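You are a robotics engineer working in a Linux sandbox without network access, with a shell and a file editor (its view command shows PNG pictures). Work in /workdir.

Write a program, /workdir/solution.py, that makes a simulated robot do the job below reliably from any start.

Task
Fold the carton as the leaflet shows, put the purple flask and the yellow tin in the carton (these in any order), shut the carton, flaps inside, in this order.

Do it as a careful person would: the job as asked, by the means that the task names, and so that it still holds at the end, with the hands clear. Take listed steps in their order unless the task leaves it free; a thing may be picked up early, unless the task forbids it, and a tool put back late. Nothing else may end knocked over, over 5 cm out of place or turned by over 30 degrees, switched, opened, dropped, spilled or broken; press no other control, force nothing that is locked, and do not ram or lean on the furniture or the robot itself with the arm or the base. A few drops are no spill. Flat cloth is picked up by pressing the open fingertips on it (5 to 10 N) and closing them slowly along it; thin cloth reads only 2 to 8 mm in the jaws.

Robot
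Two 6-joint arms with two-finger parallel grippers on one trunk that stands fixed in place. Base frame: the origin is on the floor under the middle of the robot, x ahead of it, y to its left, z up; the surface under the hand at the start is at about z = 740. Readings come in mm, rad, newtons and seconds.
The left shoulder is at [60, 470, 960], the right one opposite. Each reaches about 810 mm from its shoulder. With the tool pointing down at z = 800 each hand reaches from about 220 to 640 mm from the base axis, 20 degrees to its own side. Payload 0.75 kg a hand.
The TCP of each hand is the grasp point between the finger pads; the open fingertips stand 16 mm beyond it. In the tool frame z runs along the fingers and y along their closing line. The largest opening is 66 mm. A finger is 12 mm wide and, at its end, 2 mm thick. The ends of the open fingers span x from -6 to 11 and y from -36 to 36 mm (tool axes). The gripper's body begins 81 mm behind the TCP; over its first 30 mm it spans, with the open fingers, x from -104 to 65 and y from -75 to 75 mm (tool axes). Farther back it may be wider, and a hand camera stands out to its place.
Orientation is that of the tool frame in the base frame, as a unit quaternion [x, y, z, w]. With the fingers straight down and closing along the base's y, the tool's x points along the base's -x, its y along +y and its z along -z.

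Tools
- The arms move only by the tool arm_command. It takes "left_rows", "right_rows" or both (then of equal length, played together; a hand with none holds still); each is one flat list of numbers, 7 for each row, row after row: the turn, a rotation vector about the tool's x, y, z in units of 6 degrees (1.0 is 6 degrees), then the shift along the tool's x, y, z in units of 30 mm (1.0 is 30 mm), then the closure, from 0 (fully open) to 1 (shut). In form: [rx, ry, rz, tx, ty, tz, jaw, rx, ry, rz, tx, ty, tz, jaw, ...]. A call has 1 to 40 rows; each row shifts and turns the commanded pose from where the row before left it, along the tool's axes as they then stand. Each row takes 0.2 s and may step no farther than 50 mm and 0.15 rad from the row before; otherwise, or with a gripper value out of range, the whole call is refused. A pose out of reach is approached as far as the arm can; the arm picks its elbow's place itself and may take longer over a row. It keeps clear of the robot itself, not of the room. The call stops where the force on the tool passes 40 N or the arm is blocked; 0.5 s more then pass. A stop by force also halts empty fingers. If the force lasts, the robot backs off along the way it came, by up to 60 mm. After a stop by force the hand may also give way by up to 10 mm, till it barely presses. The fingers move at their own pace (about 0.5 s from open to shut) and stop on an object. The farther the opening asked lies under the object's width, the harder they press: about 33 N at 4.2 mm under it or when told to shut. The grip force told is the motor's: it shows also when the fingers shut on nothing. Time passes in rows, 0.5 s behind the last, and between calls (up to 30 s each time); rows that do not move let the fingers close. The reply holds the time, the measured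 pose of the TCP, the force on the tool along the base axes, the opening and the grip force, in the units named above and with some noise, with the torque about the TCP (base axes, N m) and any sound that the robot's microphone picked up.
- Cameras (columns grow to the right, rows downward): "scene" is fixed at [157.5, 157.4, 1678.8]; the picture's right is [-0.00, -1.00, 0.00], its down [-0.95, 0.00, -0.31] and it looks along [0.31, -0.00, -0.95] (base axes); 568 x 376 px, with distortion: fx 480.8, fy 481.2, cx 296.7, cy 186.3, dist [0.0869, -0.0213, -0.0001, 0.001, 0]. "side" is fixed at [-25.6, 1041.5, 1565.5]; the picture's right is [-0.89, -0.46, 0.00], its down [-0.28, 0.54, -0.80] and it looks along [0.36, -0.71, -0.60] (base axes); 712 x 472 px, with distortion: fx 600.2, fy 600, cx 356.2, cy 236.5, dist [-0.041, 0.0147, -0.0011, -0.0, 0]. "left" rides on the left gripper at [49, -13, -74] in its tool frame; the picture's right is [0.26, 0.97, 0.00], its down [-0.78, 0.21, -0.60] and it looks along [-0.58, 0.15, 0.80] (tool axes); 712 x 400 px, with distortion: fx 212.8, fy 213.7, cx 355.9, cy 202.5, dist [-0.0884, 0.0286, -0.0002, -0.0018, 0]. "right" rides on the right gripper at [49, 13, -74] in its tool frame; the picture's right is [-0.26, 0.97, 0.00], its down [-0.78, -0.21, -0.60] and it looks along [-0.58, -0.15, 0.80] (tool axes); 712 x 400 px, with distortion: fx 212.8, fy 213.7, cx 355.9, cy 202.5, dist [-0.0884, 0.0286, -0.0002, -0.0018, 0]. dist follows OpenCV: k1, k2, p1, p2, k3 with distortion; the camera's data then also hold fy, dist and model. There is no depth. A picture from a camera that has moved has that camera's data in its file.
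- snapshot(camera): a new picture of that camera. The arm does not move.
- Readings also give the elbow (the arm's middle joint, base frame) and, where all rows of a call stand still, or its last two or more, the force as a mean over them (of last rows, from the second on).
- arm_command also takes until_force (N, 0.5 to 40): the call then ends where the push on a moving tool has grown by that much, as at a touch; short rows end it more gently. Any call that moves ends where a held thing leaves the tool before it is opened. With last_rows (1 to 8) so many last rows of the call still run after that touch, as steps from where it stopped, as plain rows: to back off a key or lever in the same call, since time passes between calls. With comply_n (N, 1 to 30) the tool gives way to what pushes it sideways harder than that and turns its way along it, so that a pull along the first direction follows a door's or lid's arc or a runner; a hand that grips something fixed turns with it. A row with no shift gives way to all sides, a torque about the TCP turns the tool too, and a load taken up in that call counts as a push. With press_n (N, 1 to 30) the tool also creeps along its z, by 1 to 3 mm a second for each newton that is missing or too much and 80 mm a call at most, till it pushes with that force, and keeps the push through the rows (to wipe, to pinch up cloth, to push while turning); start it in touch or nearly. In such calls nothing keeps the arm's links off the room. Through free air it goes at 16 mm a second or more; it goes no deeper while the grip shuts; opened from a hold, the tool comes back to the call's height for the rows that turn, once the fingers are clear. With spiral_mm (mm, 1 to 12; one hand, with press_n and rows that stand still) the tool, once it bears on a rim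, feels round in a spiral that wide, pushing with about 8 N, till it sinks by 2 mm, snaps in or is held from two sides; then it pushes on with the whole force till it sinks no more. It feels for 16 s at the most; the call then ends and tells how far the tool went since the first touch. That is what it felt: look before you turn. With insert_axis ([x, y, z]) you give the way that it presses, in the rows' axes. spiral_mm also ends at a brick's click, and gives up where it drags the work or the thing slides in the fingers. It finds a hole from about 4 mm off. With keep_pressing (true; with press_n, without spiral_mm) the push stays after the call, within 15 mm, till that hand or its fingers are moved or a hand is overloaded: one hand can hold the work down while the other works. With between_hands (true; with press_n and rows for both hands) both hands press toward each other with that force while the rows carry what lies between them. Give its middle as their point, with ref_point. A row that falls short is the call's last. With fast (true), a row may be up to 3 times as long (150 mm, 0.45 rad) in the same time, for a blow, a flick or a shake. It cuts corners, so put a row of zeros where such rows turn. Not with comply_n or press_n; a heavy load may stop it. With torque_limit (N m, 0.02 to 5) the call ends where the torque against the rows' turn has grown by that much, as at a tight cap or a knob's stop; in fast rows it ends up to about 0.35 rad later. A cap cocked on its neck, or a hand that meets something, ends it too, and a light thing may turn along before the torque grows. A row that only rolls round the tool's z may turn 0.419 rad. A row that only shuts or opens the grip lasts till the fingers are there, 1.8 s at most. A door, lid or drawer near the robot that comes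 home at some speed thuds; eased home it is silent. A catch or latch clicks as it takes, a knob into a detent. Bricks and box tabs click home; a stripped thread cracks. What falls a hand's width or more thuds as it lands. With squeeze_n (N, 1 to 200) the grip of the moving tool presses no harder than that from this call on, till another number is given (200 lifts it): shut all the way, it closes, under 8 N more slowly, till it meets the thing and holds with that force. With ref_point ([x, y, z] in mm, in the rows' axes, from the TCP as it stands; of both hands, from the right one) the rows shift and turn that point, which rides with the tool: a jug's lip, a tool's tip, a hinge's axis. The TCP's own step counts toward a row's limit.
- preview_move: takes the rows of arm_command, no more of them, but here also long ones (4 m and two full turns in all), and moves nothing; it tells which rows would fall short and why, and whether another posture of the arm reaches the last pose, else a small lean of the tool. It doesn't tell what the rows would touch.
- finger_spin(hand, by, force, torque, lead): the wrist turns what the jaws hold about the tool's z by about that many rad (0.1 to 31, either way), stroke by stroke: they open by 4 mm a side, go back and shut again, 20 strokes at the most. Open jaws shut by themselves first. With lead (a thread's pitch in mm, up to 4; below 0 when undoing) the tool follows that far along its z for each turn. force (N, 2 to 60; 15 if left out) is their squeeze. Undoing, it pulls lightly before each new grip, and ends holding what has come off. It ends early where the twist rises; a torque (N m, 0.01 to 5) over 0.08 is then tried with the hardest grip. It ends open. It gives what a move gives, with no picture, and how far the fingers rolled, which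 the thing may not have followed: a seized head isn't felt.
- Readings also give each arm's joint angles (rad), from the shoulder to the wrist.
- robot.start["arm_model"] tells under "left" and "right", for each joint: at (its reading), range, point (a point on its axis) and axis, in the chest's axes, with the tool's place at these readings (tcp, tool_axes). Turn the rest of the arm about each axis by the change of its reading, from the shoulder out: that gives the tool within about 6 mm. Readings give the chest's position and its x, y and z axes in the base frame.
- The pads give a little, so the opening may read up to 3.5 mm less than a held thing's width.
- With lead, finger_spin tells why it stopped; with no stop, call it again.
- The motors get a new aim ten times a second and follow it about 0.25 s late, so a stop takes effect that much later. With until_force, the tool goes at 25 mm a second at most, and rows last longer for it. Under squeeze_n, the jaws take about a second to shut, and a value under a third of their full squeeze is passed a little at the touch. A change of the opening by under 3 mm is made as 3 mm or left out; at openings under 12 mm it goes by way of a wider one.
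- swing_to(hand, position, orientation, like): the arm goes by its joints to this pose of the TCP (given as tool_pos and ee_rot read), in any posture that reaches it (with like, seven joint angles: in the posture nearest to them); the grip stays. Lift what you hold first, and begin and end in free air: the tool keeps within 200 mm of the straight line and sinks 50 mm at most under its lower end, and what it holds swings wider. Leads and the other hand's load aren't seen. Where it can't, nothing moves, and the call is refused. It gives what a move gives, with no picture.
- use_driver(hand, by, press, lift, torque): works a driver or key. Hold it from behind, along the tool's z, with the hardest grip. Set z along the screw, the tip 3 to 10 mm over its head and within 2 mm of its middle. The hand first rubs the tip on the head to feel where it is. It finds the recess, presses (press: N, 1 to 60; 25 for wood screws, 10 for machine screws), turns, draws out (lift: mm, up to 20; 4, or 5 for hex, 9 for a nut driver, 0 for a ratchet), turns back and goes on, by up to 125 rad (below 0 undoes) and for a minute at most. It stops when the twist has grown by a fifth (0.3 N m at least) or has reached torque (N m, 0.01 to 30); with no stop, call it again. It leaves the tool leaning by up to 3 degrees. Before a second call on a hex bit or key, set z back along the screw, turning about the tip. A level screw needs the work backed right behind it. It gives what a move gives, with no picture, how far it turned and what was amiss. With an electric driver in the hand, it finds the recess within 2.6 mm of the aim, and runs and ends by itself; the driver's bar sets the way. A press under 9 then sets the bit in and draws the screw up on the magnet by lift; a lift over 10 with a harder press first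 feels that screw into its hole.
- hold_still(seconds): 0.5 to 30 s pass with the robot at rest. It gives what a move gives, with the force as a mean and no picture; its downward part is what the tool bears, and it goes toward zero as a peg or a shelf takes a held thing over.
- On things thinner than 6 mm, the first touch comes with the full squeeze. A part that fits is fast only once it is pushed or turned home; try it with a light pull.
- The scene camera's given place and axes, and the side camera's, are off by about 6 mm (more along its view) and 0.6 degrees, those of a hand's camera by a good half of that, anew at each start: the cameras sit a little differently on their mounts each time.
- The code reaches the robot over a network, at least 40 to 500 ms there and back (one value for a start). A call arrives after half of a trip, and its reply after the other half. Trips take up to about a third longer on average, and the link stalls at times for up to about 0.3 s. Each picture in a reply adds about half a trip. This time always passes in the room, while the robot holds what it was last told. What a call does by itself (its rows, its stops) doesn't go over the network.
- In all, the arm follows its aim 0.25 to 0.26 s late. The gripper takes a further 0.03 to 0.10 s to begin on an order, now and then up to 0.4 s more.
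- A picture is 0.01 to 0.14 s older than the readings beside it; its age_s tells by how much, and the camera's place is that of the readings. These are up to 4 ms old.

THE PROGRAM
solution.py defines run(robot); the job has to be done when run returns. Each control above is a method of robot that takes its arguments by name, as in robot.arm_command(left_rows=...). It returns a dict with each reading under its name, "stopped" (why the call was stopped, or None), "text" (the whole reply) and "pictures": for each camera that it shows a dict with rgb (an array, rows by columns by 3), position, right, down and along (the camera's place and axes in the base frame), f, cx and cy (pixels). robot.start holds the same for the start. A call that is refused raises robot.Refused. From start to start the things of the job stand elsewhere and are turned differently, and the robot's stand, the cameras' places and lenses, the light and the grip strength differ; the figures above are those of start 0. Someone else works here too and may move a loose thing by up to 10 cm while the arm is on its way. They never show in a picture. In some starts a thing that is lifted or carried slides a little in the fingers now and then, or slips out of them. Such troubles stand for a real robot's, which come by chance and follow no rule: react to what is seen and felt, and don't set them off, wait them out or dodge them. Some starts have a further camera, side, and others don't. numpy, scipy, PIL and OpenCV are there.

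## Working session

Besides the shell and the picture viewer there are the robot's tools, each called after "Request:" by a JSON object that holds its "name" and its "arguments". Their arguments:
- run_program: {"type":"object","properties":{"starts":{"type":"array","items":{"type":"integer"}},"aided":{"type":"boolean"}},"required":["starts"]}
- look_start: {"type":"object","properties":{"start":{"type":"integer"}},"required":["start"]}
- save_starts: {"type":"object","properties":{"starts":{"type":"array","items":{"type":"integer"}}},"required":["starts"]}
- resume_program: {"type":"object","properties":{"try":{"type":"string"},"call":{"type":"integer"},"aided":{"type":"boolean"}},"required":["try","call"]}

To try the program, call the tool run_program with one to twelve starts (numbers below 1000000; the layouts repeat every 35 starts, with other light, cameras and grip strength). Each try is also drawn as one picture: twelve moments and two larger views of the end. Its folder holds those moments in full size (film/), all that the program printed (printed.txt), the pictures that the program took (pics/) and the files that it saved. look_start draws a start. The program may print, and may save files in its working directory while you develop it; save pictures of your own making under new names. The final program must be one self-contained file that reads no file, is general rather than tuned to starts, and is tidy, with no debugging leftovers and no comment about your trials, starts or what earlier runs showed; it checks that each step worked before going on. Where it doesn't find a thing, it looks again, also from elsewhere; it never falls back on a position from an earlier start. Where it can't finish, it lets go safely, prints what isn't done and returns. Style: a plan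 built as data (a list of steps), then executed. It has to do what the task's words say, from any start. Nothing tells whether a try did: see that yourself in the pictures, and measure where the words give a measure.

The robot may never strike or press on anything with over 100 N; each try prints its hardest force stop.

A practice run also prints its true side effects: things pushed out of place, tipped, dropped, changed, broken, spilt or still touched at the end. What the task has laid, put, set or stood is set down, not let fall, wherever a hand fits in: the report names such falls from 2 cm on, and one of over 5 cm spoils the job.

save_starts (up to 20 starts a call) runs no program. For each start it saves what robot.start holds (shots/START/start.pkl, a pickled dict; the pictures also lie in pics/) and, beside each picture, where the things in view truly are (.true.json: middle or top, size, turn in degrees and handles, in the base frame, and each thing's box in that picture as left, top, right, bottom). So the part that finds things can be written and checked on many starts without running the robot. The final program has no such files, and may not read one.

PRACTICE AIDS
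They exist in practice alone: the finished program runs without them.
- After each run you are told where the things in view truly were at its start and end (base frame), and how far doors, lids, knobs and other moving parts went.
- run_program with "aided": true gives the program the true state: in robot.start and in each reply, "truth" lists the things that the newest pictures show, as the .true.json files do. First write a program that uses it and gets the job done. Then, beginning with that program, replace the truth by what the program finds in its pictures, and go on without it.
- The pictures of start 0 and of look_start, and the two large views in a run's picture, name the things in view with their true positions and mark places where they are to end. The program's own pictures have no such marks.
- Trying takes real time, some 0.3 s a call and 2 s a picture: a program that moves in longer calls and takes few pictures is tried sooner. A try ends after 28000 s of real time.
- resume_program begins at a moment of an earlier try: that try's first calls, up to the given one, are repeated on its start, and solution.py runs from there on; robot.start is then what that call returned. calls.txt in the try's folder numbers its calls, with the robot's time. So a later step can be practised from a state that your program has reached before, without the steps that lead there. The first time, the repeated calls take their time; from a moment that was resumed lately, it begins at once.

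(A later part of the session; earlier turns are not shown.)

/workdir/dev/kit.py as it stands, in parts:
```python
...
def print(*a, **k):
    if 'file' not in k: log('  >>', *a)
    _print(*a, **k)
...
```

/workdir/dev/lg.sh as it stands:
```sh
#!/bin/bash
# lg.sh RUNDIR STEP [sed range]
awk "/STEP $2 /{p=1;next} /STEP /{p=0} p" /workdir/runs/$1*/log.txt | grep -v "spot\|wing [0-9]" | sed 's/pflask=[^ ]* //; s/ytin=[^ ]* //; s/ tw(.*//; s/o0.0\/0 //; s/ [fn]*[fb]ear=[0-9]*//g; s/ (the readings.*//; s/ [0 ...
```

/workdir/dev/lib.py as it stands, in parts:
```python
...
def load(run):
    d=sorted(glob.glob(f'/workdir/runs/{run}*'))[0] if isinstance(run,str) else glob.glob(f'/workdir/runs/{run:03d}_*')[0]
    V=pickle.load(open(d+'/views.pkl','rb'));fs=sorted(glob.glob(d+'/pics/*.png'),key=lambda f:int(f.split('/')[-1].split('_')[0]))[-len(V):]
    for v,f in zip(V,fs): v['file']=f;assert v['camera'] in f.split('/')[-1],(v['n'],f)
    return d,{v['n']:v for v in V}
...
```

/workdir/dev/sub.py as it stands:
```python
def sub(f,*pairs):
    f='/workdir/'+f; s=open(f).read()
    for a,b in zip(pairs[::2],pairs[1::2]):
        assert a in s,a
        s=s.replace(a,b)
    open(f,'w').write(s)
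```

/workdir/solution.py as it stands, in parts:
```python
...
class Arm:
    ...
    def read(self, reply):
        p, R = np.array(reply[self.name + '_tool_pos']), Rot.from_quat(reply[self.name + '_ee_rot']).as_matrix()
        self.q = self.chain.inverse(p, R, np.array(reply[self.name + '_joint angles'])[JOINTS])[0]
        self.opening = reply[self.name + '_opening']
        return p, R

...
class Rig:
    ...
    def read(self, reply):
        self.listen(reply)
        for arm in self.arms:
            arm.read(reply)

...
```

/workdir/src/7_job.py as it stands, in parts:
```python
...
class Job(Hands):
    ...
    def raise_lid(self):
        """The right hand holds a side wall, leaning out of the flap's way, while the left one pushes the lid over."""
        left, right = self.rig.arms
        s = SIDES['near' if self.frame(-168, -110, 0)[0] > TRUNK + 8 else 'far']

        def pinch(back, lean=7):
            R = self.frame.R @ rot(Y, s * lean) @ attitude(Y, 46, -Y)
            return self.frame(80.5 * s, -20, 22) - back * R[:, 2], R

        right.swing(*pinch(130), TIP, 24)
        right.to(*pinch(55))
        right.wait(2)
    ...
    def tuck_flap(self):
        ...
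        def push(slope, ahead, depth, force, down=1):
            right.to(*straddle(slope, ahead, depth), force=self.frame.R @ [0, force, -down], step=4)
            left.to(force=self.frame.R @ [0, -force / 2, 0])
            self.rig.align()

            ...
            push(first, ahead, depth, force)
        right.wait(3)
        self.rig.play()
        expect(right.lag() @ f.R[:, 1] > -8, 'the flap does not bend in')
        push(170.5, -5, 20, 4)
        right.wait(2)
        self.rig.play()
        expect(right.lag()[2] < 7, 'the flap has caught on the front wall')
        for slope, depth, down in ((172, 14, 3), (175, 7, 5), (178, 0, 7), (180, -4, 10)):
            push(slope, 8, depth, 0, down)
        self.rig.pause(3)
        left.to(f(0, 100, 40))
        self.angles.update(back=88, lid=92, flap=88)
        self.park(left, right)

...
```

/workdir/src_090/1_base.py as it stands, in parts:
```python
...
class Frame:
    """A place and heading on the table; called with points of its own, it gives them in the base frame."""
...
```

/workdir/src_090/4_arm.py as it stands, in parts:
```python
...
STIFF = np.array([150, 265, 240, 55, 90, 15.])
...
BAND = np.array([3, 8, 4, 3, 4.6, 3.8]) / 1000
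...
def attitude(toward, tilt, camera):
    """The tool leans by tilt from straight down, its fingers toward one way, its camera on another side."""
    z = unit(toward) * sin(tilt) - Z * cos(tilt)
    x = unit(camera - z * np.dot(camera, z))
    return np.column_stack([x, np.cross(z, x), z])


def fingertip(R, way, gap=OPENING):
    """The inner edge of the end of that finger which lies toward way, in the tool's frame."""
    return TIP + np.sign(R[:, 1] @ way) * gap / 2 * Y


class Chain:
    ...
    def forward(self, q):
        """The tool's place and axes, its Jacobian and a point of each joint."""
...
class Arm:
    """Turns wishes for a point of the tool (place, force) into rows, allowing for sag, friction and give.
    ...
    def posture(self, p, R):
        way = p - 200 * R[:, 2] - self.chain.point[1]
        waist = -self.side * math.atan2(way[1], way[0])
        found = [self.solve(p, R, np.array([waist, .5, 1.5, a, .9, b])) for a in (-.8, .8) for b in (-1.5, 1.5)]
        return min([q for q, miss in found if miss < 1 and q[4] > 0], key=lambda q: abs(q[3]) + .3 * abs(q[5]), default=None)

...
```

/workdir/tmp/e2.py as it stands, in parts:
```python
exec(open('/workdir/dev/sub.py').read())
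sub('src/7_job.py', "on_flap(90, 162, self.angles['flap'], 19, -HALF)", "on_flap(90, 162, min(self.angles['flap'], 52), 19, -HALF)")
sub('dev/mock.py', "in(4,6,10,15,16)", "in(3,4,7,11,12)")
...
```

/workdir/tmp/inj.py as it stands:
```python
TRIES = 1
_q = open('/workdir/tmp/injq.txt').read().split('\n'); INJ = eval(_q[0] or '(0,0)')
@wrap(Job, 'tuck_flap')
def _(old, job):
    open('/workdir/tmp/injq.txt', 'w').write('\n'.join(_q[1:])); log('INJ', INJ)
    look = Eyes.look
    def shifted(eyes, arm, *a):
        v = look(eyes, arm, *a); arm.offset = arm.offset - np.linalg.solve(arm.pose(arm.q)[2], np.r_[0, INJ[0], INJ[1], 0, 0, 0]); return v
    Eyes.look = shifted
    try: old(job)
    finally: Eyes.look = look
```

```bash
cd /workdir; for r in 097 098; do echo == $r; dev/lg.sh ${r}_start53 17 '9,30p' | grep -v "held $\|look\|measure"; done; for s in 38 53 40; do echo == $s; dev/lg.sh 090_start$s 8 '1,14p'; done
```

```text
== 097
351 INJ (-7, 0)
352 l(1 14 72) e(1 -2 5) F(2 -3 -5) r(-1 -122 120) e(-1 -2 0) F(2 4 -3) o63.8/64  carton=357,-16,741,2,0 lid=62 
354 l(1 74 33) e(1 -1 1) F(0 0 -0) r(-1 -93 73) e(-1 -1 -2) F(-1 -1 3) o63.8/64  carton=357,-19,741,2,0 lid=72 
355 l(2 73 34) e(2 -3 2) F(-2 2 3) r(0 -58 66) e(0 -0 2) F(1 5 -4) o40.3/39  carton=358,-21,741,2,0 flap=92 
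356 l(1 72 34) e(1 -3 1) F(-2 3 3) r(-1 -60 45) e(-1 0 2) F(0 4 -2) o40.3/39  flap=95 lid=80 
357 l(1 72 33) e(1 -3 1) F(-2 5 2) r(-2 -75 40) e(-2 -3 -4) F(-1 -1 -2) o45.6/46  carton=358,-28,741,2,0 flap=82 lid=95 back=87 top=85 
362 r(-0 -21 135) e(-0 -1 0) F(-1 -1 2) o65.7/66   
364 >> ok to 18
365 >> END carton=358,-28,741,2,0 nside=90 nwing=95 flap=81 lid=96 front=89 back=87 top=85 inner=96 fwing=100 fside=90
== 098
351 INJ (0, 6)
352 l(1 14 71) e(1 -2 4) F(1 -1 -4) r(-1 -121 120) e(-1 -1 -0) F(-0 0 -0) o63.8/64  carton=357,-15,741,2,0 lid=63 
354 l(0 74 33) e(0 -1 1) F(-1 2 0) r(-1 -93 74) e(-1 -1 -1) F(-1 -2 3) o63.8/64  carton=357,-18,741,2,0 lid=68 
355 l(1 73 34) e(1 -3 2) F(-1 1 2) r(0 -56 67) e(0 2 3) F(-0 3 -3) o37.6/39  carton=358,-20,741,2,0 flap=110 lid=66 
356 l(2 72 34) e(1 -3 2) F(-1 1 2) r(1 -59 46) e(1 1 3) F(-1 3 -2) o37.6/39  flap=116 lid=75 
357 l(3 74 33) e(3 -1 1) F(-2 3 2) r(-1 -66 57) e(-1 6 12) F(2 -1 -18) o46.0/46  carton=357,-22,741,1,0 flap=85 lid=83 back=85 top=84 inner=94 
358 held top=90 inner=89
362 r(-0 -21 135) e(-0 -1 0) F(-1 -1 1) o66.1/66   
363 >> Trouble with "shut the carton, flaps inside": the lid rests at 80 degrees
363 >> FAILED 17 shut the carton, flaps inside
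365 >> END carton=358,-21,741,1,0 nside=90 nwing=94 flap=85 lid=83 front=89 back=85 top=90 inner=88 fwing=100 fside=89
== 38
186 l(-1 38 47) e(-1 -2 -3) F(-3 10 8) o17.8/18   
187 look left (301.6 -66.3 -1.1) err(2.6 -5.3 -0.1) 37/0
188 l(-0 39 2) e(-0 -1 -1) F(-3 8 -14) o17.8/18 r(-0 -166 43) e(-0 -1 -2) F(-3 -4 7) o66.0/66  carton=299,-60,741,-1,0 
189 look right (301.4 -62.1 -1.4) err(2.4 -2.1 -0.4) 143/0
190 ! arm_command stopped in row 9 (right hand): the force on the tool passed its limit at 49 N
190 r(1 -123 3) e(1 -48 -25) F(-2 56 56) o65.8/44   
190 >> Trouble with "raise the front wall and roll it over the ears": a move was cut short: stopped in row 9 (right hand): the force on the tool passed its limi
193 l(0 34 3) e(-0 -0 0) F(1 -2 -1) o29.0/28 r(2 -116 9) e(0 -1 -1) F(-1 -1 3) o66.0/66   
194 carton=300,-46,742,-2,0 
195 look scene (300.7 -50.9 -1.9) err(0.7 -4.9 0.1) 277/0
196 r(1 -60 136) e(1 0 1) F(-1 -1 -0) o66.0/66   
197 look right (301.1 -51.4 -1.7) err(1.1 -5.4 0.3) 68/0
197 measure front 0.0 true 1
199 l(-1 39 50) e(-1 -1 -0) F(0 1 2) o18.0/18   
== 53
171 l(-1 40 49) e(-1 -0 -1) F(-1 3 4) o17.9/18   
172 look left (303.6 -45.7 0.2) err(3.6 -10.7 -0.8) 36/0
173 l(-1 40 3) e(-1 -0 0) F(-1 3 -17) o17.9/18 r(0 -166 44) e(0 -1 -1) F(-0 1 -1) o66.1/66   
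174 look right (301.9 -43.8 0.1) err(1.9 -8.8 -0.9) 165/2
175 ! arm_command stopped in row 12 (right hand): the force on the tool passed its limit at 40 N
175 r(4 -112 2) e(4 -37 -26) F(-10 32 70) o65.7/44   
175 >> Trouble with "raise the front wall and roll it over the ears": a move was cut short: stopped in row 12 (right hand): the force on the tool passed its lim
178 l(1 38 4) e(1 0 0) F(0 -2 -1) o28.1/28 r(4 -105 8) e(-0 -1 -1) F(1 2 -1) o66.1/66  carton=299,-25,741,1,0 
179 carton=297,-11,742,1,0 
180 look scene (299.3 -20.4 -0.2) err(2.3 -9.4 -1.2) 261/0
181 r(2 -60 135) e(2 -0 0) F(-1 -0 0) o66.1/66   
182 look right (300.9 -21.8 -0.1) err(3.9 -10.8 -1.1) 65/0
182 measure front 0.0 true 1
184 l(-1 40 49) e(-1 0 -1) F(-1 3 3) o18.2/18   
== 40
178 l(-2 40 51) e(-2 -0 1) F(1 -1 -0) o17.6/18   
179 look left (298.7 -15.3 -0.7) err(5.7 -6.3 -0.7) 51/1
180 l(-3 41 3) e(-3 1 0) F(1 -1 -21) o17.6/18 r(-0 -167 44) e(-0 -2 -1) F(-0 1 1) o65.9/66   
181 look right (297.7 -14.1 -0.8) err(4.7 -5.1 -0.8) 193/2
182 ! arm_command stopped in row 11 (right hand): the force on the tool passed its limit at 40 N
182 r(3 -119 2) e(3 -43 -26) F(-5 53 51) o65.9/44  carton=293,-8,741,0,0 
182 >> Trouble with "raise the front wall and roll it over the ears": a move was cut short: stopped in row 11 (right hand): the force on the tool passed its lim
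185 l(-2 40 4) e(0 -0 0) F(1 -2 -1) o28.8/28 r(3 -110 8) e(-0 0 -1) F(-1 -2 3) o65.9/66  carton=293,-3,741,0,0 
186 carton=292,9,742,0,0 
187 look scene (296.8 3.3 -0.7) err(4.8 -5.7 -0.7) 261/0
188 r(-0 -59 136) e(-0 1 1) F(0 -1 -1) o65.9/66   
189 look right (297.8 3.4 -0.8) err(5.8 -5.6 -0.8) 75/0
189 measure front 0.0 true 1
191 l(-0 40 50) e(-0 -0 -0) F(0 0 1) o18.2/18   
```

```bash
cd /workdir; python3 - <<'E'
exec(open('/workdir/dev/sub.py').read())
sub('src/7_job.py', """        for slope, depth, down in ((172, 14, 3), (175, 7, 5), (178, 0, 7), (180, -4, 10)):
            push(slope, 8, depth, 0, down)
""", """        for pose in ((176, -4, 16, 4, 3), (177, 2, 5, 0, 5), (178, 8, 0, 0, 7), (180, 8, -4, 0, 10)):
            push(*pose)
""")
E
dev/b.sh 99 False "('090',17)" tmp/inj.py; sed -i 's/> TRUNK + 8 else/> TRUNK + 888 else/' solution.py; printf '(0,6)\n(8,3)\n(-5,-5)\n' > tmp/injq.txt
for d in runs/087_start* runs/090_start*; do r=$(basename $d); echo "$r $(dev/lg.sh $r 7 | grep 'measure top' | tail -1 | cut -d' ' -f3-) | $(dev/lg.sh $r 8 | grep -A2 'look right' | head -3 | cut -c1-105 | tr '\n' '|' | sed 's/err([^)]*) [0-9/]*//; s/arm_command stopped in//; s/(right hand): the force on the tool passed its limit//' | cut -c1-210)"; done; ls runs/090_start38; grep -n "^190\|^189" runs/090_start38/calls.txt | cut -c1-400
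```

```text
087_start1 top 64.5 true 64 | 188 look right (303.4 33.2 -0.1) |189 r(1 -73 29) e(1 2 1) F(-1 4 -1) o46.1/44  front=92 top=61 |190 r(-3 -74 25) e(-3 2 -3) F(-0 -0 1) o37.7/37  top=66 |
087_start10 top 67.5 true 66 | 181 look right (283.9 47.6 -0.4) |182 r(2 -73 27) e(2 3 -1) F(-3 -3 5) o44.8/44  top=61 front=92 |183 r(-1 -73 25) e(-1 2 -3) F(-4 -7 8) o37.8/37  top=64 |
087_start11 top 64.5 true 64 | 173 look right (298.7 -72.5 -0.1) |174 r(3 -73 29) e(3 2 1) F(-2 1 2) o44.7/44  top=60 front=92 |175 r(1 -74 25) e(1 2 -3) F(-3 -2 5) o38.1/37  top=64 |
087_start13 top 61.5 true 60 | 191 look right (363.5 -39.6 0.7) |192 r(1 -76 27) e(1 -1 -1) F(1 7 -3) o47.6/44  carton=358,-43,741,0,0 top=56 front=86 |193 r(-2 -76 28) e(-2 -1 0) F(2 7 -5) o37.4/37  top=64 |
087_start14 top 66.0 true 65 | 194 look right (284.1 52.5 -0.3) |195 r(1 -73 33) e(1 2 5) F(-1 4 0) o44.8/44  front=92 top=59 |196 r(-3 -75 30) e(-3 1 2) F(2 7 -2) o36.5/37  front=90 top=61 |
087_start19 top 64.5 true 64 | 174 look right (294.4 32.5 -0.2) |175 r(2 -73 29) e(2 2 1) F(-1 3 1) o44.2/44  top=59 front=91 |176 r(1 -75 26) e(1 1 -2) F(-3 -1 2) o38.8/37  top=65 front=89 |
087_start2 top 66.0 true 65 | 192 look right (367.6 -27.8 1.0) |193 r(0 -72 29) e(0 3 1) F(-1 2 1) o47.9/44  carton=365,-23,741,1,0 top=60 front=91 |194 r(-2 -73 27) e(-2 2 -1) F(-0 2 -1) o38.5/37  top=62 front=89 |
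087_start4 top 66.0 true 64 | 169 look right (366.2 -46.4 0.9) |170 r(-1 -73 28) e(-1 2 0) F(1 5 -1) o44.5/44  carton=363,-39,741,1,0 top=59 front=89 |171 r(-2 -73 28) e(-2 2 -0) F(0 3 -3) o37.0/37  top=64 |
087_start5 top 66.0 true 66 | 184 look right (301.8 -17.3 -0.6) |185 !  row 11  at 40 N|185 r(1 -120 2) e(1 -44 -26) F(-4 53 51) o65.9/44   |
087_start6 top 67.5 true 67 | 181 look right (302.9 -9.1 -0.7) |182 r(0 -73 28) e(0 3 0) F(-2 -1 3) o44.1/44  carton=304,-7,741,0,0 top=63 front=91 |183 r(-3 -73 27) e(-3 2 -1) F(-1 -2 2) o37.8/37  |
087_start8 top 63.0 true 61 | 186 look right (327.4 27.4 1.1) |187 r(-3 -74 30) e(-3 1 2) F(3 8 -2) o43.8/44  carton=324,32,741,1,0 front=86 top=58 |188 r(-4 -74 27) e(-4 2 -1) F(1 4 -1) o36.8/37  top=66 |
087_start9 top 63.0 true 63 | 173 look right (336.9 9.4 1.8) |174 r(-0 -72 30) e(-0 3 2) F(-1 3 1) o43.8/44  carton=342,11,741,1,0 top=58 front=91 |175 r(-2 -74 27) e(-2 2 -1) F(1 3 -0) o38.4/37  top=66 front=89 |
090_start35 top 66.0 true 65 | 195 look right (288.0 38.9 0.6) |196 r(-1 -74 29) e(-1 2 1) F(2 7 -1) o44.0/44  top=59 front=90 |197 r(-2 -74 26) e(-2 1 -2) F(1 3 1) o38.6/37  top=68 |
090_start38 top 66.0 true 65 | 189 look right (301.4 -62.1 -1.4) |190 !  row 9  at 49 N|190 r(1 -123 3) e(1 -48 -25) F(-2 56 56) o65.8/44   |
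090_start40 top 64.5 true 65 | 181 look right (297.7 -14.1 -0.8) |182 !  row 11  at 40 N|182 r(3 -119 2) e(3 -43 -26) F(-5 53 51) o65.9/44  carton=293,-8,741,0,0 |
090_start42 top 63.0 true 62 | 178 look right (302.0 26.6 1.0) |179 r(-1 -74 30) e(-1 2 2) F(-0 4 -2) o47.8/44  carton=302,30,741,0,0 front=88 top=58 |180 r(-3 -75 27) e(-3 0 -1) F(1 4 -2) o37.1/37  front=86 top=68 |
090_start47 top 67.5 true 66 | 167 look right (306.8 30.2 0.2) |168 r(-0 -74 27) e(-0 2 -1) F(-2 1 3) o44.3/44  top=60 front=92 |169 r(-3 -74 27) e(-3 1 -1) F(-1 1 -1) o36.8/37  top=65 front=90 |
090_start48 top 61.5 true 62 | 174 look right (364.6 -40.2 1.5) |175 r(-1 -73 31) e(-1 2 3) F(2 7 -4) o44.8/44  top=57 front=91 |176 r(-1 -75 30) e(-1 1 2) F(2 7 -6) o37.4/37  top=62 front=87 |
090_start49 top 61.5 true 61 | 195 look right (324.7 40.3 0.8) |196 r(-1 -74 33) e(-1 2 5) F(3 10 -6) o44.0/44  top=57 front=91 |197 r(-3 -75 29) e(-3 0 1) F(2 6 -5) o37.0/37  top=63 front=88 |
090_start50 top 63.0 true 62 | 181 look right (301.2 26.8 0.6) |182 r(-0 -73 30) e(-0 2 2) F(0 6 -2) o43.9/44  top=57 front=90 |183 r(-3 -75 27) e(-3 0 -1) F(0 3 -1) o38.6/37  top=68 front=87 |
090_start51 top 64.5 true 64 | 167 look right (363.9 -43.7 0.4) |168 r(-2 -74 30) e(-2 2 2) F(3 7 -4) o43.9/44  front=88 top=58 |169 r(-3 -74 26) e(-3 1 -2) F(1 4 -2) o37.4/37  top=66 |
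090_start52 top 64.5 true 64 | 174 look right (292.0 51.0 0.5) |175 r(2 -73 31) e(2 2 3) F(-1 5 -1) o44.4/44  top=60 front=91 |176 r(-1 -74 29) e(-1 2 1) F(1 5 -4) o37.2/37  top=62 |
090_start53 top 66.0 true 64 | 174 look right (301.9 -43.8 0.1) |175 !  row 12  at 40 N|175 r(4 -112 2) e(4 -37 -26) F(-10 32 70) o65.7/44   |
090_start54 top 67.5 true 67 | 174 look right (302.5 36.3 -0.3) |175 r(1 -72 30) e(1 3 2) F(-2 1 1) o44.1/44  carton=302,39,741,0,0 top=61 front=92 |176 r(-0 -73 25) e(-0 2 -3) F(-5 -8 7) o38.6/37  top=66 front=90 |
calls.txt
film
film.png
log.txt
pics
printed.txt
solution.py
start.pkl
state0.pkl
state1.pkl
state10.pkl
state11.pkl
state12.pkl
state13.pkl
state14.pkl
state15.pkl
state16.pkl
state17.pkl
state18.pkl
state2.pkl
state3.pkl
state4.pkl
state5.pkl
state6.pkl
state7.pkl
state8.pkl
state9.pkl
views.pkl
189:189 637.4 s snapshot
190:190 640.4 s arm_command
```

Request:
{"name": "resume_program", "arguments": {"try": "090_start53", "call": 342, "aided": true}}

```text
start 53: the program ran to its end; ended at 1144 s after 23 calls; force stops 0; side effects: none; picture: runs/099_start53/film.png
truly, at the start (base frame, mm): carton middle [346.0, -118.0, 741.0], turned 5.0 degrees; purple flask middle [494.0, 132.0, 753.0], turned 109.0 degrees; carton inside top [346.0, -117.0, 743.0], turned 5.0 degrees; yellow tin middle [538.0, -21.0, 753.0], turned 82.0 degrees; carton left side middle [246.0, -127.0, 741.0], turned to 0.0 degrees (shut 90.0, open 0.0); carton left lid wing middle [240.0, 57.0, 741.0], turned to 0.0 degrees (shut 90.0, open 0.0); carton lid flap middle [325.0, 146.0, 741.0], turned to 0.0 degrees (shut 90.0, open 0.0); carton left front ear middle [254.0, -220.0, 741.0], turned to 0.0 degrees (shut 90.0, open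 0.0); carton lid middle [331.0, 62.0, 741.0], turned to 0.0 degrees (shut 90.0, open 0.0); carton left back ear middle [239.0, -34.0, 741.0], turned to 0.0 degrees (shut 90.0, open 0.0); carton front wall middle [354.0, -211.0, 741.0], turned to -0.0 degrees (shut 90.0, open 0.0); carton back wall middle [339.0, -25.0, 741.0], turned to -0.0 degrees (shut 90.0, open 0.0); carton wall top middle [356.0, -234.0, 741.0], turned to 0.0 degrees (shut 90.0, open 0.0); carton inner wall middle [358.0, -255.0, 741.0], turned to 0.0 degrees (shut 90.0, open 0.0); carton right lid wing middle [422.0, 72.0, 741.0], turned to 0.0 degrees (shut 90.0, open 0.0); carton right side middle [447.0, -110.0, 741.0], turned to 0.0 degrees (shut 90.0, open 0.0)
truly, at the end (base frame, mm): carton middle [357.0, -23.0, 741.0], turned 1.0 degrees; purple flask middle [388.0, -16.0, 756.0], turned 1.0 degrees; carton inside top [357.0, -21.0, 743.0], turned 1.0 degrees; yellow tin middle [329.0, 6.0, 756.0], turned 109.0 degrees; orange roller middle [322.0, -390.0, 755.0], turned 180.0 degrees; orange roller middle [376.0, -390.0, 755.0], turned 0.0 degrees; turntable base middle [389.0, -545.0, 764.0], turned -90.0 degrees; orange roller middle [434.0, -390.0, 755.0], turned 180.0 degrees; brass pinion middle [225.0, -460.0, 750.0], turned 90.0 degrees; battery cell middle [350.0, -322.0, 752.0], turned -90.0 degrees; blue gear middle [225.0, -395.0, 750.0], turned 90.0 degrees; parts board middle [405.0, -350.0, 743.0], turned -90.0 degrees; orange roller middle [490.0, -390.0, 755.0], turned 180.0 degrees; purple t-shirt middle [384.0, 659.0, 758.0], its own corners (two of the hem, then the upper outer ends) [[167.0, 773.0, 742.0], [217.0, 477.0, 742.0], [482.0, 414.0, 743.0], [499.0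, 803.0, 748.0]], the middle of its top edge [551.0, 667.0, 747.0], 34% lying open; battery cell middle [460.0, -322.0, 752.0], turned -90.0 degrees; large gear middle [225.0, -315.0, 752.0], turned 90.0 degrees
truly, parts that move: carton left side turns from 90 (shut) to 0 (open) degrees: 0 at the start, 0 to 90.3 on the way, 90.2 at the end; carton left lid wing turns from 90 (shut) to 0 (open) degrees: 0 at the start, 0 to 94.8 on the way, 94.8 at the end; carton lid flap turns from 90 (shut) to 0 (open) degrees: 0 at the start, 0 to 116.9 on the way, 85.8 at the end; carton left front ear turns from 90 (shut) to 0 (open) degrees: 0 at the start, 0 to 0 on the way, 0 at the end; carton lid turns from 90 (shut) to 0 (open) degrees: 0 at the start, -0.5 to 93.8 on the way, 93.8 at the end; carton left back ear turns from 90 (shut) to 0 (open) degrees: 0 at the start, 0 to 90 on the way, 89.9 at the end; carton front wall turns from 90 (shut) to 0 (open) degrees: -0 at the start, -0 to 89.3 on the way, 89.2 at the end; carton back wall turns from 90 (shut) to 0 (open) degrees: -0 at the start, -0 to 90.7 on the way, 88 at the end
ok to 18
END carton=357,-23,741,1,0 pflask=388,-16,756,1,0 ytin=329,6,756,109,0 nside=90 nwing=95 flap=86 nfear=90 lid=94 nbear=90 front=89 back=88 top=83 inner=96 fwing=100 fside=89 fbear=89 ffear=90
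```

```bash
cd /workdir; dev/lg.sh 099_start53 17 '13,18p' | grep -v "held $\|look\|measure"; cat > tmp/sing.py <<'E'
import pickle,glob
exec(''.join(open(f).read() for f in sorted(glob.glob('/workdir/src/[1-9]_*.py'))))
st=pickle.load(open('/workdir/runs/090_start38/start.pkl','rb'))
arm=Arm('right',st)
np.set_printoptions(precision=2,suppress=True,linewidth=150)
fr=np.array([.3,.7,.5,.15,.2,.1])
fr=STIFF*BAND
print(fr)
for x,y in [(301,-62),(302,-44),(298,-14),(302,-17),(303,-9),(299,-72),(303,33),(284,47),(364,-40),(337,9),(320,-40),(335,-40),(280,-20),(280,10)]:
    f=Frame(x,y); out=[]
    for Yp in (-130,-120,-107):
        R=attitude(Y,40,-X); tip=fingertip(R,-Y); P=f(0,Yp,1)
        q=arm.posture(P-R@tip,R); J=arm.chain.forward(q)[2].copy(); J[:3]/=1000
        A=np.linalg.inv(J.T)[:3]
        worst=max(np.linalg.norm(A@(fr*np.array(s))) for s in np.array(np.meshgrid(*[[-1,1]]*6)).reshape(6,-1).T)
        out.append(f'{q} {worst:.0f}')
    print((x,y),' | '.join(out[1:]))
E
python3 tmp/sing.py
```

```text
355 l(1 73 33) e(1 -2 1) F(-1 1 3) r(0 -56 68) e(0 2 3) F(0 4 -3) o37.6/39  carton=359,-21,741,2,0 flap=110 back=89 
356 l(1 72 33) e(1 -3 1) F(-1 1 4) r(1 -59 46) e(1 1 3) F(-1 3 -2) o37.6/39  flap=117 lid=76 
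357 l(2 73 33) e(2 -3 1) F(-3 5 3) r(-4 -76 36) e(-4 -4 -9) F(-1 -1 0) o46.4/46  carton=357,-23,741,1,0 flap=88 lid=92 
362 r(-0 -19 137) e(-0 1 2) F(0 -0 -1) o66.1/66  flap=86 
[0.45 2.12 0.96 0.17 0.41 0.06]
(301, -62) [ 0.62  0.45  2.29  1.67  0.55 -0.93] 11 | [ 0.66  0.46  2.26  1.67  0.54 -0.9 ] 11
(302, -44) [ 0.67  0.47  2.25  1.67  0.53 -0.88] 11 | [ 0.7   0.48  2.22  1.67  0.52 -0.85] 11
(298, -14) [ 0.75  0.5   2.19  1.68  0.5  -0.81] 11 | [ 0.78  0.51  2.15  1.67  0.48 -0.77] 11
(302, -17) [ 0.73  0.5   2.18  1.66  0.5  -0.81] 11 | [ 0.76  0.51  2.15  1.65  0.49 -0.77] 11
(303, -9) [ 0.75  0.51  2.16  1.65  0.49 -0.78] 11 | [ 0.78  0.52  2.12  1.63  0.48 -0.74] 10
(299, -72) [ 0.6   0.44  2.32  1.67  0.56 -0.96] 11 | [ 0.63  0.45  2.29  1.68  0.55 -0.93] 11
(303, 33) [ 0.83  0.56  2.04  1.59  0.45 -0.63] 11 | [ 0.86  0.58  2.    1.56  0.44 -0.58] 11
(284, 47) [ 0.9   0.56  2.04  1.66  0.42 -0.64] 11 | [ 0.92  0.57  2.    1.62  0.4  -0.58] 11
(364, -40) [ 0.57  0.56  2.04  1.39  0.58 -0.65] 10 | [ 0.6   0.57  2.01  1.38  0.57 -0.62] 11
(337, 9) [ 0.72  0.57  2.01  1.46  0.51 -0.6 ] 11 | [ 0.75  0.59  1.97  1.45  0.5  -0.55] 11
(320, -40) [ 0.64  0.5   2.18  1.58  0.54 -0.81] 11 | [ 0.67  0.51  2.15  1.58  0.53 -0.77] 11
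(335, -40) [ 0.62  0.52  2.14  1.51  0.55 -0.75] 11 | [ 0.65  0.53  2.11  1.51  0.54 -0.72] 10
(280, -20) [ 0.77  0.47  2.25  1.78  0.49 -0.9 ] 11 | [ 0.8   0.48  2.22  1.77  0.47 -0.86] 11
(280, 10) [ 0.84  0.5   2.17  1.75  0.45 -0.8 ] 11 | [ 0.86  0.52  2.13  1.73  0.44 -0.76] 11
```

```bash
cd /workdir; cat > tmp/sing.py <<'E'
import pickle,glob
exec(''.join(open(f).read() for f in sorted(glob.glob('/workdir/src/[1-9]_*.py'))))
st=pickle.load(open('/workdir/runs/090_start38/start.pkl','rb'))
arm=Arm('right',st)
np.set_printoptions(precision=2,suppress=True,linewidth=150)
for x,y,t in [(301,-62,'X'),(302,-44,'X'),(298,-14,'X'),(302,-17,'X'),(303,-9,''),(299,-72,''),(303,33,''),(284,47,''),(364,-40,''),(337,9,''),(320,-40,'?'),(335,-40,'?')]:
    f=Frame(x,y); out=[]
    for tilt,gap in ((40,66),(48,66),(40,20),(48,20),(25,66)):
        R=attitude(Y,tilt,-X); tip=fingertip(R,-Y,gap); P=f(0,-118,1)
        q=arm.posture(P-R@tip,R); J=arm.chain.forward(q)[2]; J=(J[:3]+np.cross(J[3:].T,R@tip).T)
        C=J@np.diag(1/STIFF)@J.T/1000; K=np.linalg.inv(C)
        out.append(f'mu {C[2,2]/C[1,2]:.2f} F/mm {np.linalg.norm(K[:,1]):.1f}')
    print((x,y),t,' | '.join(out), K[:,1])
E
python3 tmp/sing.py; dev/lg.sh 090_start38 8 '14,44p' | grep -v "^[0-9]* l(\|look\|>>"; dev/lg.sh 090_start49 8 '5,24p'
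```

```text
(301, -62) X mu 1.32 F/mm 2.8 | mu 1.40 F/mm 2.9 | mu 1.39 F/mm 2.9 | mu 1.54 F/mm 2.9 | mu 1.37 F/mm 2.4 [ 0.44  1.77 -1.59]
(302, -44) X mu 1.34 F/mm 2.8 | mu 1.41 F/mm 2.9 | mu 1.40 F/mm 2.9 | mu 1.53 F/mm 2.9 | mu 1.39 F/mm 2.4 [ 0.43  1.74 -1.53]
(298, -14) X mu 1.36 F/mm 2.9 | mu 1.40 F/mm 3.0 | mu 1.40 F/mm 3.0 | mu 1.50 F/mm 3.0 | mu 1.40 F/mm 2.3 [ 0.41  1.72 -1.46]
(302, -17) X mu 1.37 F/mm 2.9 | mu 1.42 F/mm 2.9 | mu 1.42 F/mm 3.0 | mu 1.52 F/mm 3.0 | mu 1.41 F/mm 2.3 [ 0.42  1.7  -1.45]
(303, -9)  mu 1.39 F/mm 2.9 | mu 1.43 F/mm 2.9 | mu 1.43 F/mm 3.0 | mu 1.53 F/mm 3.0 | mu 1.42 F/mm 2.2 [ 0.42  1.69 -1.42]
(299, -72)  mu 1.31 F/mm 2.8 | mu 1.40 F/mm 2.9 | mu 1.38 F/mm 2.9 | mu 1.54 F/mm 2.9 | mu 1.36 F/mm 2.5 [ 0.45  1.79 -1.63]
(303, 33)  mu 1.47 F/mm 3.0 | mu 1.47 F/mm 3.1 | mu 1.50 F/mm 3.1 | mu 1.55 F/mm 3.1 | mu 1.47 F/mm 2.1 [ 0.41  1.62 -1.3 ]
(284, 47)  mu 1.42 F/mm 3.2 | mu 1.42 F/mm 3.2 | mu 1.44 F/mm 3.3 | mu 1.49 F/mm 3.3 | mu 1.42 F/mm 2.2 [ 0.37  1.66 -1.34]
(364, -40)  mu 1.71 F/mm 2.4 | mu 1.75 F/mm 2.4 | mu 1.78 F/mm 2.5 | mu 1.88 F/mm 2.5 | mu 1.71 F/mm 1.9 [ 0.49  1.4  -1.12]
(337, 9)  mu 1.60 F/mm 2.7 | mu 1.61 F/mm 2.8 | mu 1.64 F/mm 2.8 | mu 1.70 F/mm 2.8 | mu 1.59 F/mm 2.0 [ 0.46  1.5  -1.2 ]
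(320, -40) ? mu 1.44 F/mm 2.7 | mu 1.50 F/mm 2.8 | mu 1.50 F/mm 2.8 | mu 1.62 F/mm 2.8 | mu 1.48 F/mm 2.2 [ 0.45  1.64 -1.39]
(335, -40) ? mu 1.53 F/mm 2.6 | mu 1.58 F/mm 2.6 | mu 1.59 F/mm 2.7 | mu 1.70 F/mm 2.7 | mu 1.55 F/mm 2.1 [ 0.46  1.55 -1.29]
203 ! arm_command stopped in row 10 (right hand): the force on the tool passed its limit at 47 N
203 r(2 -121 3) e(2 -46 -25) F(-4 55 55) o65.8/44   
207 carton=299,-29,742,-2,0 
209 r(1 -59 136) e(1 1 1) F(-1 -2 0) o65.6/66   
210 measure front 0.0 true 1
216 ! arm_command stopped in row 12 (right hand): the force on the tool passed its limit at 40 N
216 r(4 -115 3) e(4 -40 -25) F(-8 44 60) o65.6/44   
220 carton=301,-7,742,-2,0 
222 r(-1 -60 135) e(-1 0 0) F(0 -0 -0) o66.0/66   
223 measure front 0.0 true 1
229 r(0 -74 29) e(0 2 1) F(0 5 -2) o44.8/44  front=91 top=61 
196 r(-1 -74 33) e(-1 2 5) F(3 10 -6) o44.0/44  top=57 front=91 
197 r(-3 -75 29) e(-3 0 1) F(2 6 -5) o37.0/37  top=63 front=88 
198 r(-4 -76 28) e(-4 -1 0) F(-0 0 -5) o31.8/31  inner=7 top=84 nside=87 fside=87 
199 r(-3 -75 28) e(-3 0 1) F(-0 1 -6) o28.9/29  inner=12 top=97 nside=92 fside=92 
200 r(-2 -74 24) e(-2 1 2) F(-1 -0 -5) o29.2/29  inner=29 front=90 
201 r(-2 -74 19) e(-2 3 3) F(-1 0 -4) o29.2/29  inner=38 
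202 ! arm_command stopped in row 4 (right hand): the held thing left the tool; the commanded pose is now the measured one
205 r(-2 -73 19) e(-2 4 5) F(1 3 -8) o19.2/22  carton=323,45,742,1,0 inner=56 
206 r(-2 -74 19) e(-2 3 7) F(2 4 -11) o19.2/17  nside=90 fside=90 
207 r(-2 -73 18) e(-2 4 12) F(4 6 -14) o19.6/17   
208 r(-2 -54 16) e(-2 12 10) F(0 -7 -8) o20.7/17   
209 r(-2 -54 16) e(-2 12 10) F(2 -4 -10) o20.7/14  inner=59 
210 r(-2 -54 16) e(-2 12 10) F(2 -3 -11) o20.4/11  inner=61 top=95 
211 r(-2 -54 16) e(-2 12 10) F(2 -3 -11) o20.4/8  inner=63 top=93 
212 r(-2 -54 16) e(-2 12 10) F(2 -3 -11) o20.0/11  inner=65 
213 r(-2 -54 16) e(-2 12 10) F(2 -3 -12) o20.0/14  top=91 
214 r(-2 -54 16) e(-2 11 10) F(1 -5 -10) o21.1/17   
215 r(-2 -55 17) e(-2 11 11) F(1 -4 -9) o20.0/14  inner=72 top=86 
216 r(-1 -55 16) e(-1 11 10) F(2 -3 -10) o20.0/11   
217 r(-1 -55 16) e(-1 11 10) F(2 -3 -11) o20.0/8  inner=75 top=84 
```

```bash
cd /workdir; dev/lg.sh 090_start50 8 '5,16p'; echo; dev/lg.sh 087_start14 8 '5,16p'; echo; dev/lg.sh 090_start49 8 '30,70p' | grep -v "^[0-9]* r(-[12] -5[45]"
```

```text
182 r(-0 -73 30) e(-0 2 2) F(0 6 -2) o43.9/44  top=57 front=90 
183 r(-3 -75 27) e(-3 0 -1) F(0 3 -1) o38.6/37  top=68 front=87 
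184 r(-2 -75 26) e(-2 0 -2) F(1 3 -6) o30.5/31  inner=7 top=92 nside=89 fside=89 
185 r(-1 -76 27) e(-1 -0 0) F(-0 1 -7) o30.0/29  inner=13 top=98 front=90 nside=92 fside=92 
186 r(-1 -74 21) e(-1 1 -1) F(-0 1 -7) o29.0/29  carton=304,30,741,0,0 inner=37 
187 r(-2 -75 15) e(-2 2 -1) F(1 2 -6) o29.5/29  inner=46 
188 r(-2 -74 14) e(-2 3 -0) F(-0 0 -5) o23.0/22  inner=54 
189 r(-2 -74 14) e(-2 3 2) F(-1 -0 -3) o20.6/17  inner=61 top=96 nside=90 fside=90 
190 r(-2 -74 14) e(-2 3 8) F(2 2 -9) o20.6/17  front=88 
191 r(-2 -53 13) e(-2 12 7) F(0 -7 -7) o21.6/17  inner=65 top=92 
192 r(-2 -58 14) e(-2 8 8) F(1 -3 -9) o16.3/14  inner=94 top=73 front=91 nside=88 fside=88 
193 ! arm_command heard: click, click

195 r(1 -73 33) e(1 2 5) F(-1 4 0) o44.8/44  front=92 top=59 
196 r(-3 -75 30) e(-3 1 2) F(2 7 -2) o36.5/37  front=90 top=61 
197 r(-3 -75 30) e(-3 1 2) F(1 2 -7) o31.0/31  fside=85 nside=85 top=73 inner=11 
198 r(-2 -74 33) e(-2 1 6) F(2 5 -15) o30.2/29  fside=87 nside=87 top=75 inner=22 
199 r(-2 -74 22) e(-2 1 0) F(0 2 -8) o28.5/29  fside=91 nside=91 top=98 inner=33 
200 r(-2 -75 19) e(-2 2 3) F(0 2 -7) o29.0/29  inner=38 
201 ! arm_command stopped in row 4 (right hand): the held thing left the tool; the commanded pose is now the measured one
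204 r(-2 -74 19) e(-2 3 5) F(1 5 -11) o19.5/22  inner=55 
205 r(-2 -74 19) e(-2 3 7) F(1 4 -10) o19.5/17   
206 r(-1 -73 19) e(-1 3 13) F(3 5 -14) o19.5/17  carton=282,56,741,0,0 
207 r(-2 -54 17) e(-2 12 11) F(1 -5 -10) o21.0/17   
208 r(-2 -54 17) e(-2 12 11) F(2 -3 -12) o20.5/14  inner=57 

226 r(-1 -59 17) e(-1 6 11) F(3 -1 -12) o16.3/14   
227 r(-1 -60 17) e(-1 6 11) F(3 0 -13) o14.1/11  inner=96 top=72 
228 r(-1 -61 17) e(-1 5 11) F(4 2 -16) o13.3/8  inner=99 
229 r(-1 -61 17) e(-1 5 11) F(4 2 -16) o13.3/11  top=70 
230 r(-1 -60 12) e(-1 6 6) F(1 -3 -8) o15.9/14  inner=94 top=75 
232 r(-0 -60 135) e(-0 -0 -0) F(-1 -1 1) o65.9/66  inner=56 top=60 front=52 nside=84 fside=84 
233 look right (323.2 39.5 1.0) err(0.2 -4.5 -1.0) 59/0
233 measure front 54.0 true 52
233 >> Trouble with "raise the front wall and roll it over the ears": the front rests at 54 degrees
236 r(2 -58 136) e(0 1 1) F(0 0 -1) o65.9/66   
238 look scene (322.4 40.8 1.1) err(-0.6 -3.2 -0.9) 332/1
239 r(-0 -59 136) e(-0 1 1) F(0 0 -1) o65.9/66   
240 look right (322.5 39.6 1.1) err(-0.5 -4.4 -0.9) 60/4
240 measure front 55.5 true 52
242 l(-2 40 49) e(-2 -0 -1) F(0 1 2) o17.8/18   
243 look left (324.4 40.2 1.0) err(1.4 -3.8 -1.0) 37/0
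244 l(0 40 3) e(0 0 1) F(-1 1 -19) o17.8/18 r(-1 -165 44) e(-1 -0 -1) F(-1 -1 2) o65.9/66   
245 look right (324.4 40.6 1.1) err(1.4 -3.4 -0.9) 45/2
246 r(-1 -73 29) e(-1 2 1) F(-1 2 0) o44.4/44  inner=52 top=53 front=91 nside=82 
247 r(-3 -74 27) e(-3 1 -1) F(0 3 0) o36.6/37  front=88 
248 r(-3 -76 24) e(-3 -1 -4) F(-0 0 -3) o30.0/31  inner=62 top=55 front=84 
249 r(-4 -75 21) e(-4 0 -6) F(0 -0 -3) o29.6/29  inner=77 front=86 
250 r(-3 -75 18) e(-3 1 -4) F(0 1 -6) o30.0/29  inner=86 top=57 nside=84 
251 r(-4 -75 12) e(-4 2 -4) F(-1 0 -1) o29.6/29  inner=84 top=62 
252 ! arm_command stopped in row 4 (right hand): the held thing left the tool; the commanded pose is now the measured one
255 r(-4 -76 9) e(-4 1 -5) F(-0 0 -0) o22.2/22  inner=88 top=74 front=88 nside=87 fside=87 
256 r(-4 -74 9) e(-4 3 -3) F(1 2 -3) o17.4/17  inner=90 top=77 
257 r(-3 -74 8) e(-3 3 2) F(1 1 -3) o17.8/17   
258 r(-3 -59 6) e(-3 7 -0) F(-0 -7 -1) o18.1/17  inner=96 top=74 
259 r(-3 -61 6) e(-3 5 -0) F(0 -5 -2) o15.2/14  inner=102 top=71 
260 ! arm_command stopped in row 4 (right hand): the held thing left the tool; the commanded pose is now the measured one
263 r(-4 -64 5) e(-4 2 -1) F(2 -2 -4) o11.5/11  inner=100 top=80 
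264 ! arm_command heard: click, click
264 r(-3 -64 4) e(-3 1 -2) F(1 -3 -3) o10.4/8  front=91 
265 r(-3 -64 4) e(-3 1 -2) F(1 -2 -3) o11.5/11   
266 r(-3 -64 4) e(-3 2 -2) F(0 -3 -1) o15.2/14   
268 r(0 -60 135) e(0 -0 0) F(-1 -1 1) o65.9/66  inner=98 
269 look right (322.3 40.9 0.9) err(-0.7 -4.1 -1.1) 58/0
269 measure front 90.0 true 89
```

Request:
{"name": "resume_program", "arguments": {"try": "090_start53", "call": 342, "aided": true}}

```text
start 53: the program ran to its end; ended at 1144 s after 23 calls; force stops 0; side effects: none; picture: runs/100_start53/film.png
truly, at the start (base frame, mm): carton middle [346.0, -118.0, 741.0], turned 5.0 degrees; purple flask middle [494.0, 132.0, 753.0], turned 109.0 degrees; carton inside top [346.0, -117.0, 743.0], turned 5.0 degrees; yellow tin middle [538.0, -21.0, 753.0], turned 82.0 degrees; carton left side middle [246.0, -127.0, 741.0], turned to 0.0 degrees (shut 90.0, open 0.0); carton left lid wing middle [240.0, 57.0, 741.0], turned to 0.0 degrees (shut 90.0, open 0.0); carton lid flap middle [325.0, 146.0, 741.0], turned to 0.0 degrees (shut 90.0, open 0.0); carton left front ear middle [254.0, -220.0, 741.0], turned to 0.0 degrees (shut 90.0, open 0.0); carton lid middle [331.0, 62.0, 741.0], turned to 0.0 degrees (shut 90.0, open 0.0); carton left back ear middle [239.0, -34.0, 741.0], turned to 0.0 degrees (shut 90.0, open 0.0); carton front wall middle [354.0, -211.0, 741.0], turned to -0.0 degrees (shut 90.0, open 0.0); carton back wall middle [339.0, -25.0, 741.0], turned to -0.0 degrees (shut 90.0, open 0.0); carton wall top middle [356.0, -234.0, 741.0], turned to 0.0 degrees (shut 90.0, open 0.0); carton inner wall middle [358.0, -255.0, 741.0], turned to 0.0 degrees (shut 90.0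, open 0.0); carton right lid wing middle [422.0, 72.0, 741.0], turned to 0.0 degrees (shut 90.0, open 0.0); carton right side middle [447.0, -110.0, 741.0], turned to 0.0 degrees (shut 90.0, open 0.0)
truly, at the end (base frame, mm): carton middle [358.0, -21.0, 741.0], turned 1.0 degrees; purple flask middle [388.0, -14.0, 756.0], turned 2.0 degrees; carton inside top [358.0, -19.0, 743.0], turned 1.0 degrees; yellow tin middle [330.0, 5.0, 756.0], turned 112.0 degrees; orange roller middle [322.0, -390.0, 755.0], turned 180.0 degrees; orange roller middle [376.0, -390.0, 755.0], turned 0.0 degrees; turntable base middle [389.0, -545.0, 764.0], turned -90.0 degrees; orange roller middle [434.0, -390.0, 755.0], turned 180.0 degrees; brass pinion middle [225.0, -460.0, 750.0], turned 90.0 degrees; battery cell middle [350.0, -322.0, 752.0], turned -90.0 degrees; blue gear middle [225.0, -395.0, 750.0], turned 90.0 degrees; parts board middle [405.0, -350.0, 743.0], turned -90.0 degrees; orange roller middle [490.0, -390.0, 755.0], turned 180.0 degrees; purple t-shirt middle [384.0, 659.0, 758.0], its own corners (two of the hem, then the upper outer ends) [[167.0, 773.0, 742.0], [217.0, 477.0, 742.0], [482.0, 414.0, 743.0], [499.0, 803.0, 748.0]], the middle of its top edge [551.0, 667.0, 747.0], 34% lying open; battery cell middle [460.0, -322.0, 752.0], turned -90.0 degrees; large gear middle [225.0, -315.0, 752.0], turned 90.0 degrees
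truly, parts that move: carton left side turns from 90 (shut) to 0 (open) degrees: 0 at the start, 0 to 90.3 on the way, 90.2 at the end; carton left lid wing turns from 90 (shut) to 0 (open) degrees: 0 at the start, 0 to 94.8 on the way, 94.4 at the end; carton lid flap turns from 90 (shut) to 0 (open) degrees: 0 at the start, 0 to 135.8 on the way, 86.4 at the end; carton left front ear turns from 90 (shut) to 0 (open) degrees: 0 at the start, 0 to 0 on the way, 0 at the end; carton lid turns from 90 (shut) to 0 (open) degrees: 0 at the start, -0.4 to 93.6 on the way, 93.6 at the end; carton left back ear turns from 90 (shut) to 0 (open) degrees: 0 at the start, 0 to 90 on the way, 89.6 at the end; carton front wall turns from 90 (shut) to 0 (open) degrees: -0 at the start, -0 to 89.2 on the way, 89.2 at the end; carton back wall turns from 90 (shut) to 0 (open) degrees: -0 at the start, -0 to 90.7 on the way, 89 at the end
ok to 18
END carton=358,-21,741,1,0 pflask=388,-14,756,2,0 ytin=330,5,756,112,0 nside=90 nwing=94 flap=86 nfear=90 lid=94 nbear=90 front=89 back=89 top=83 inner=96 fwing=100 fside=89 fbear=90 ffear=90
```

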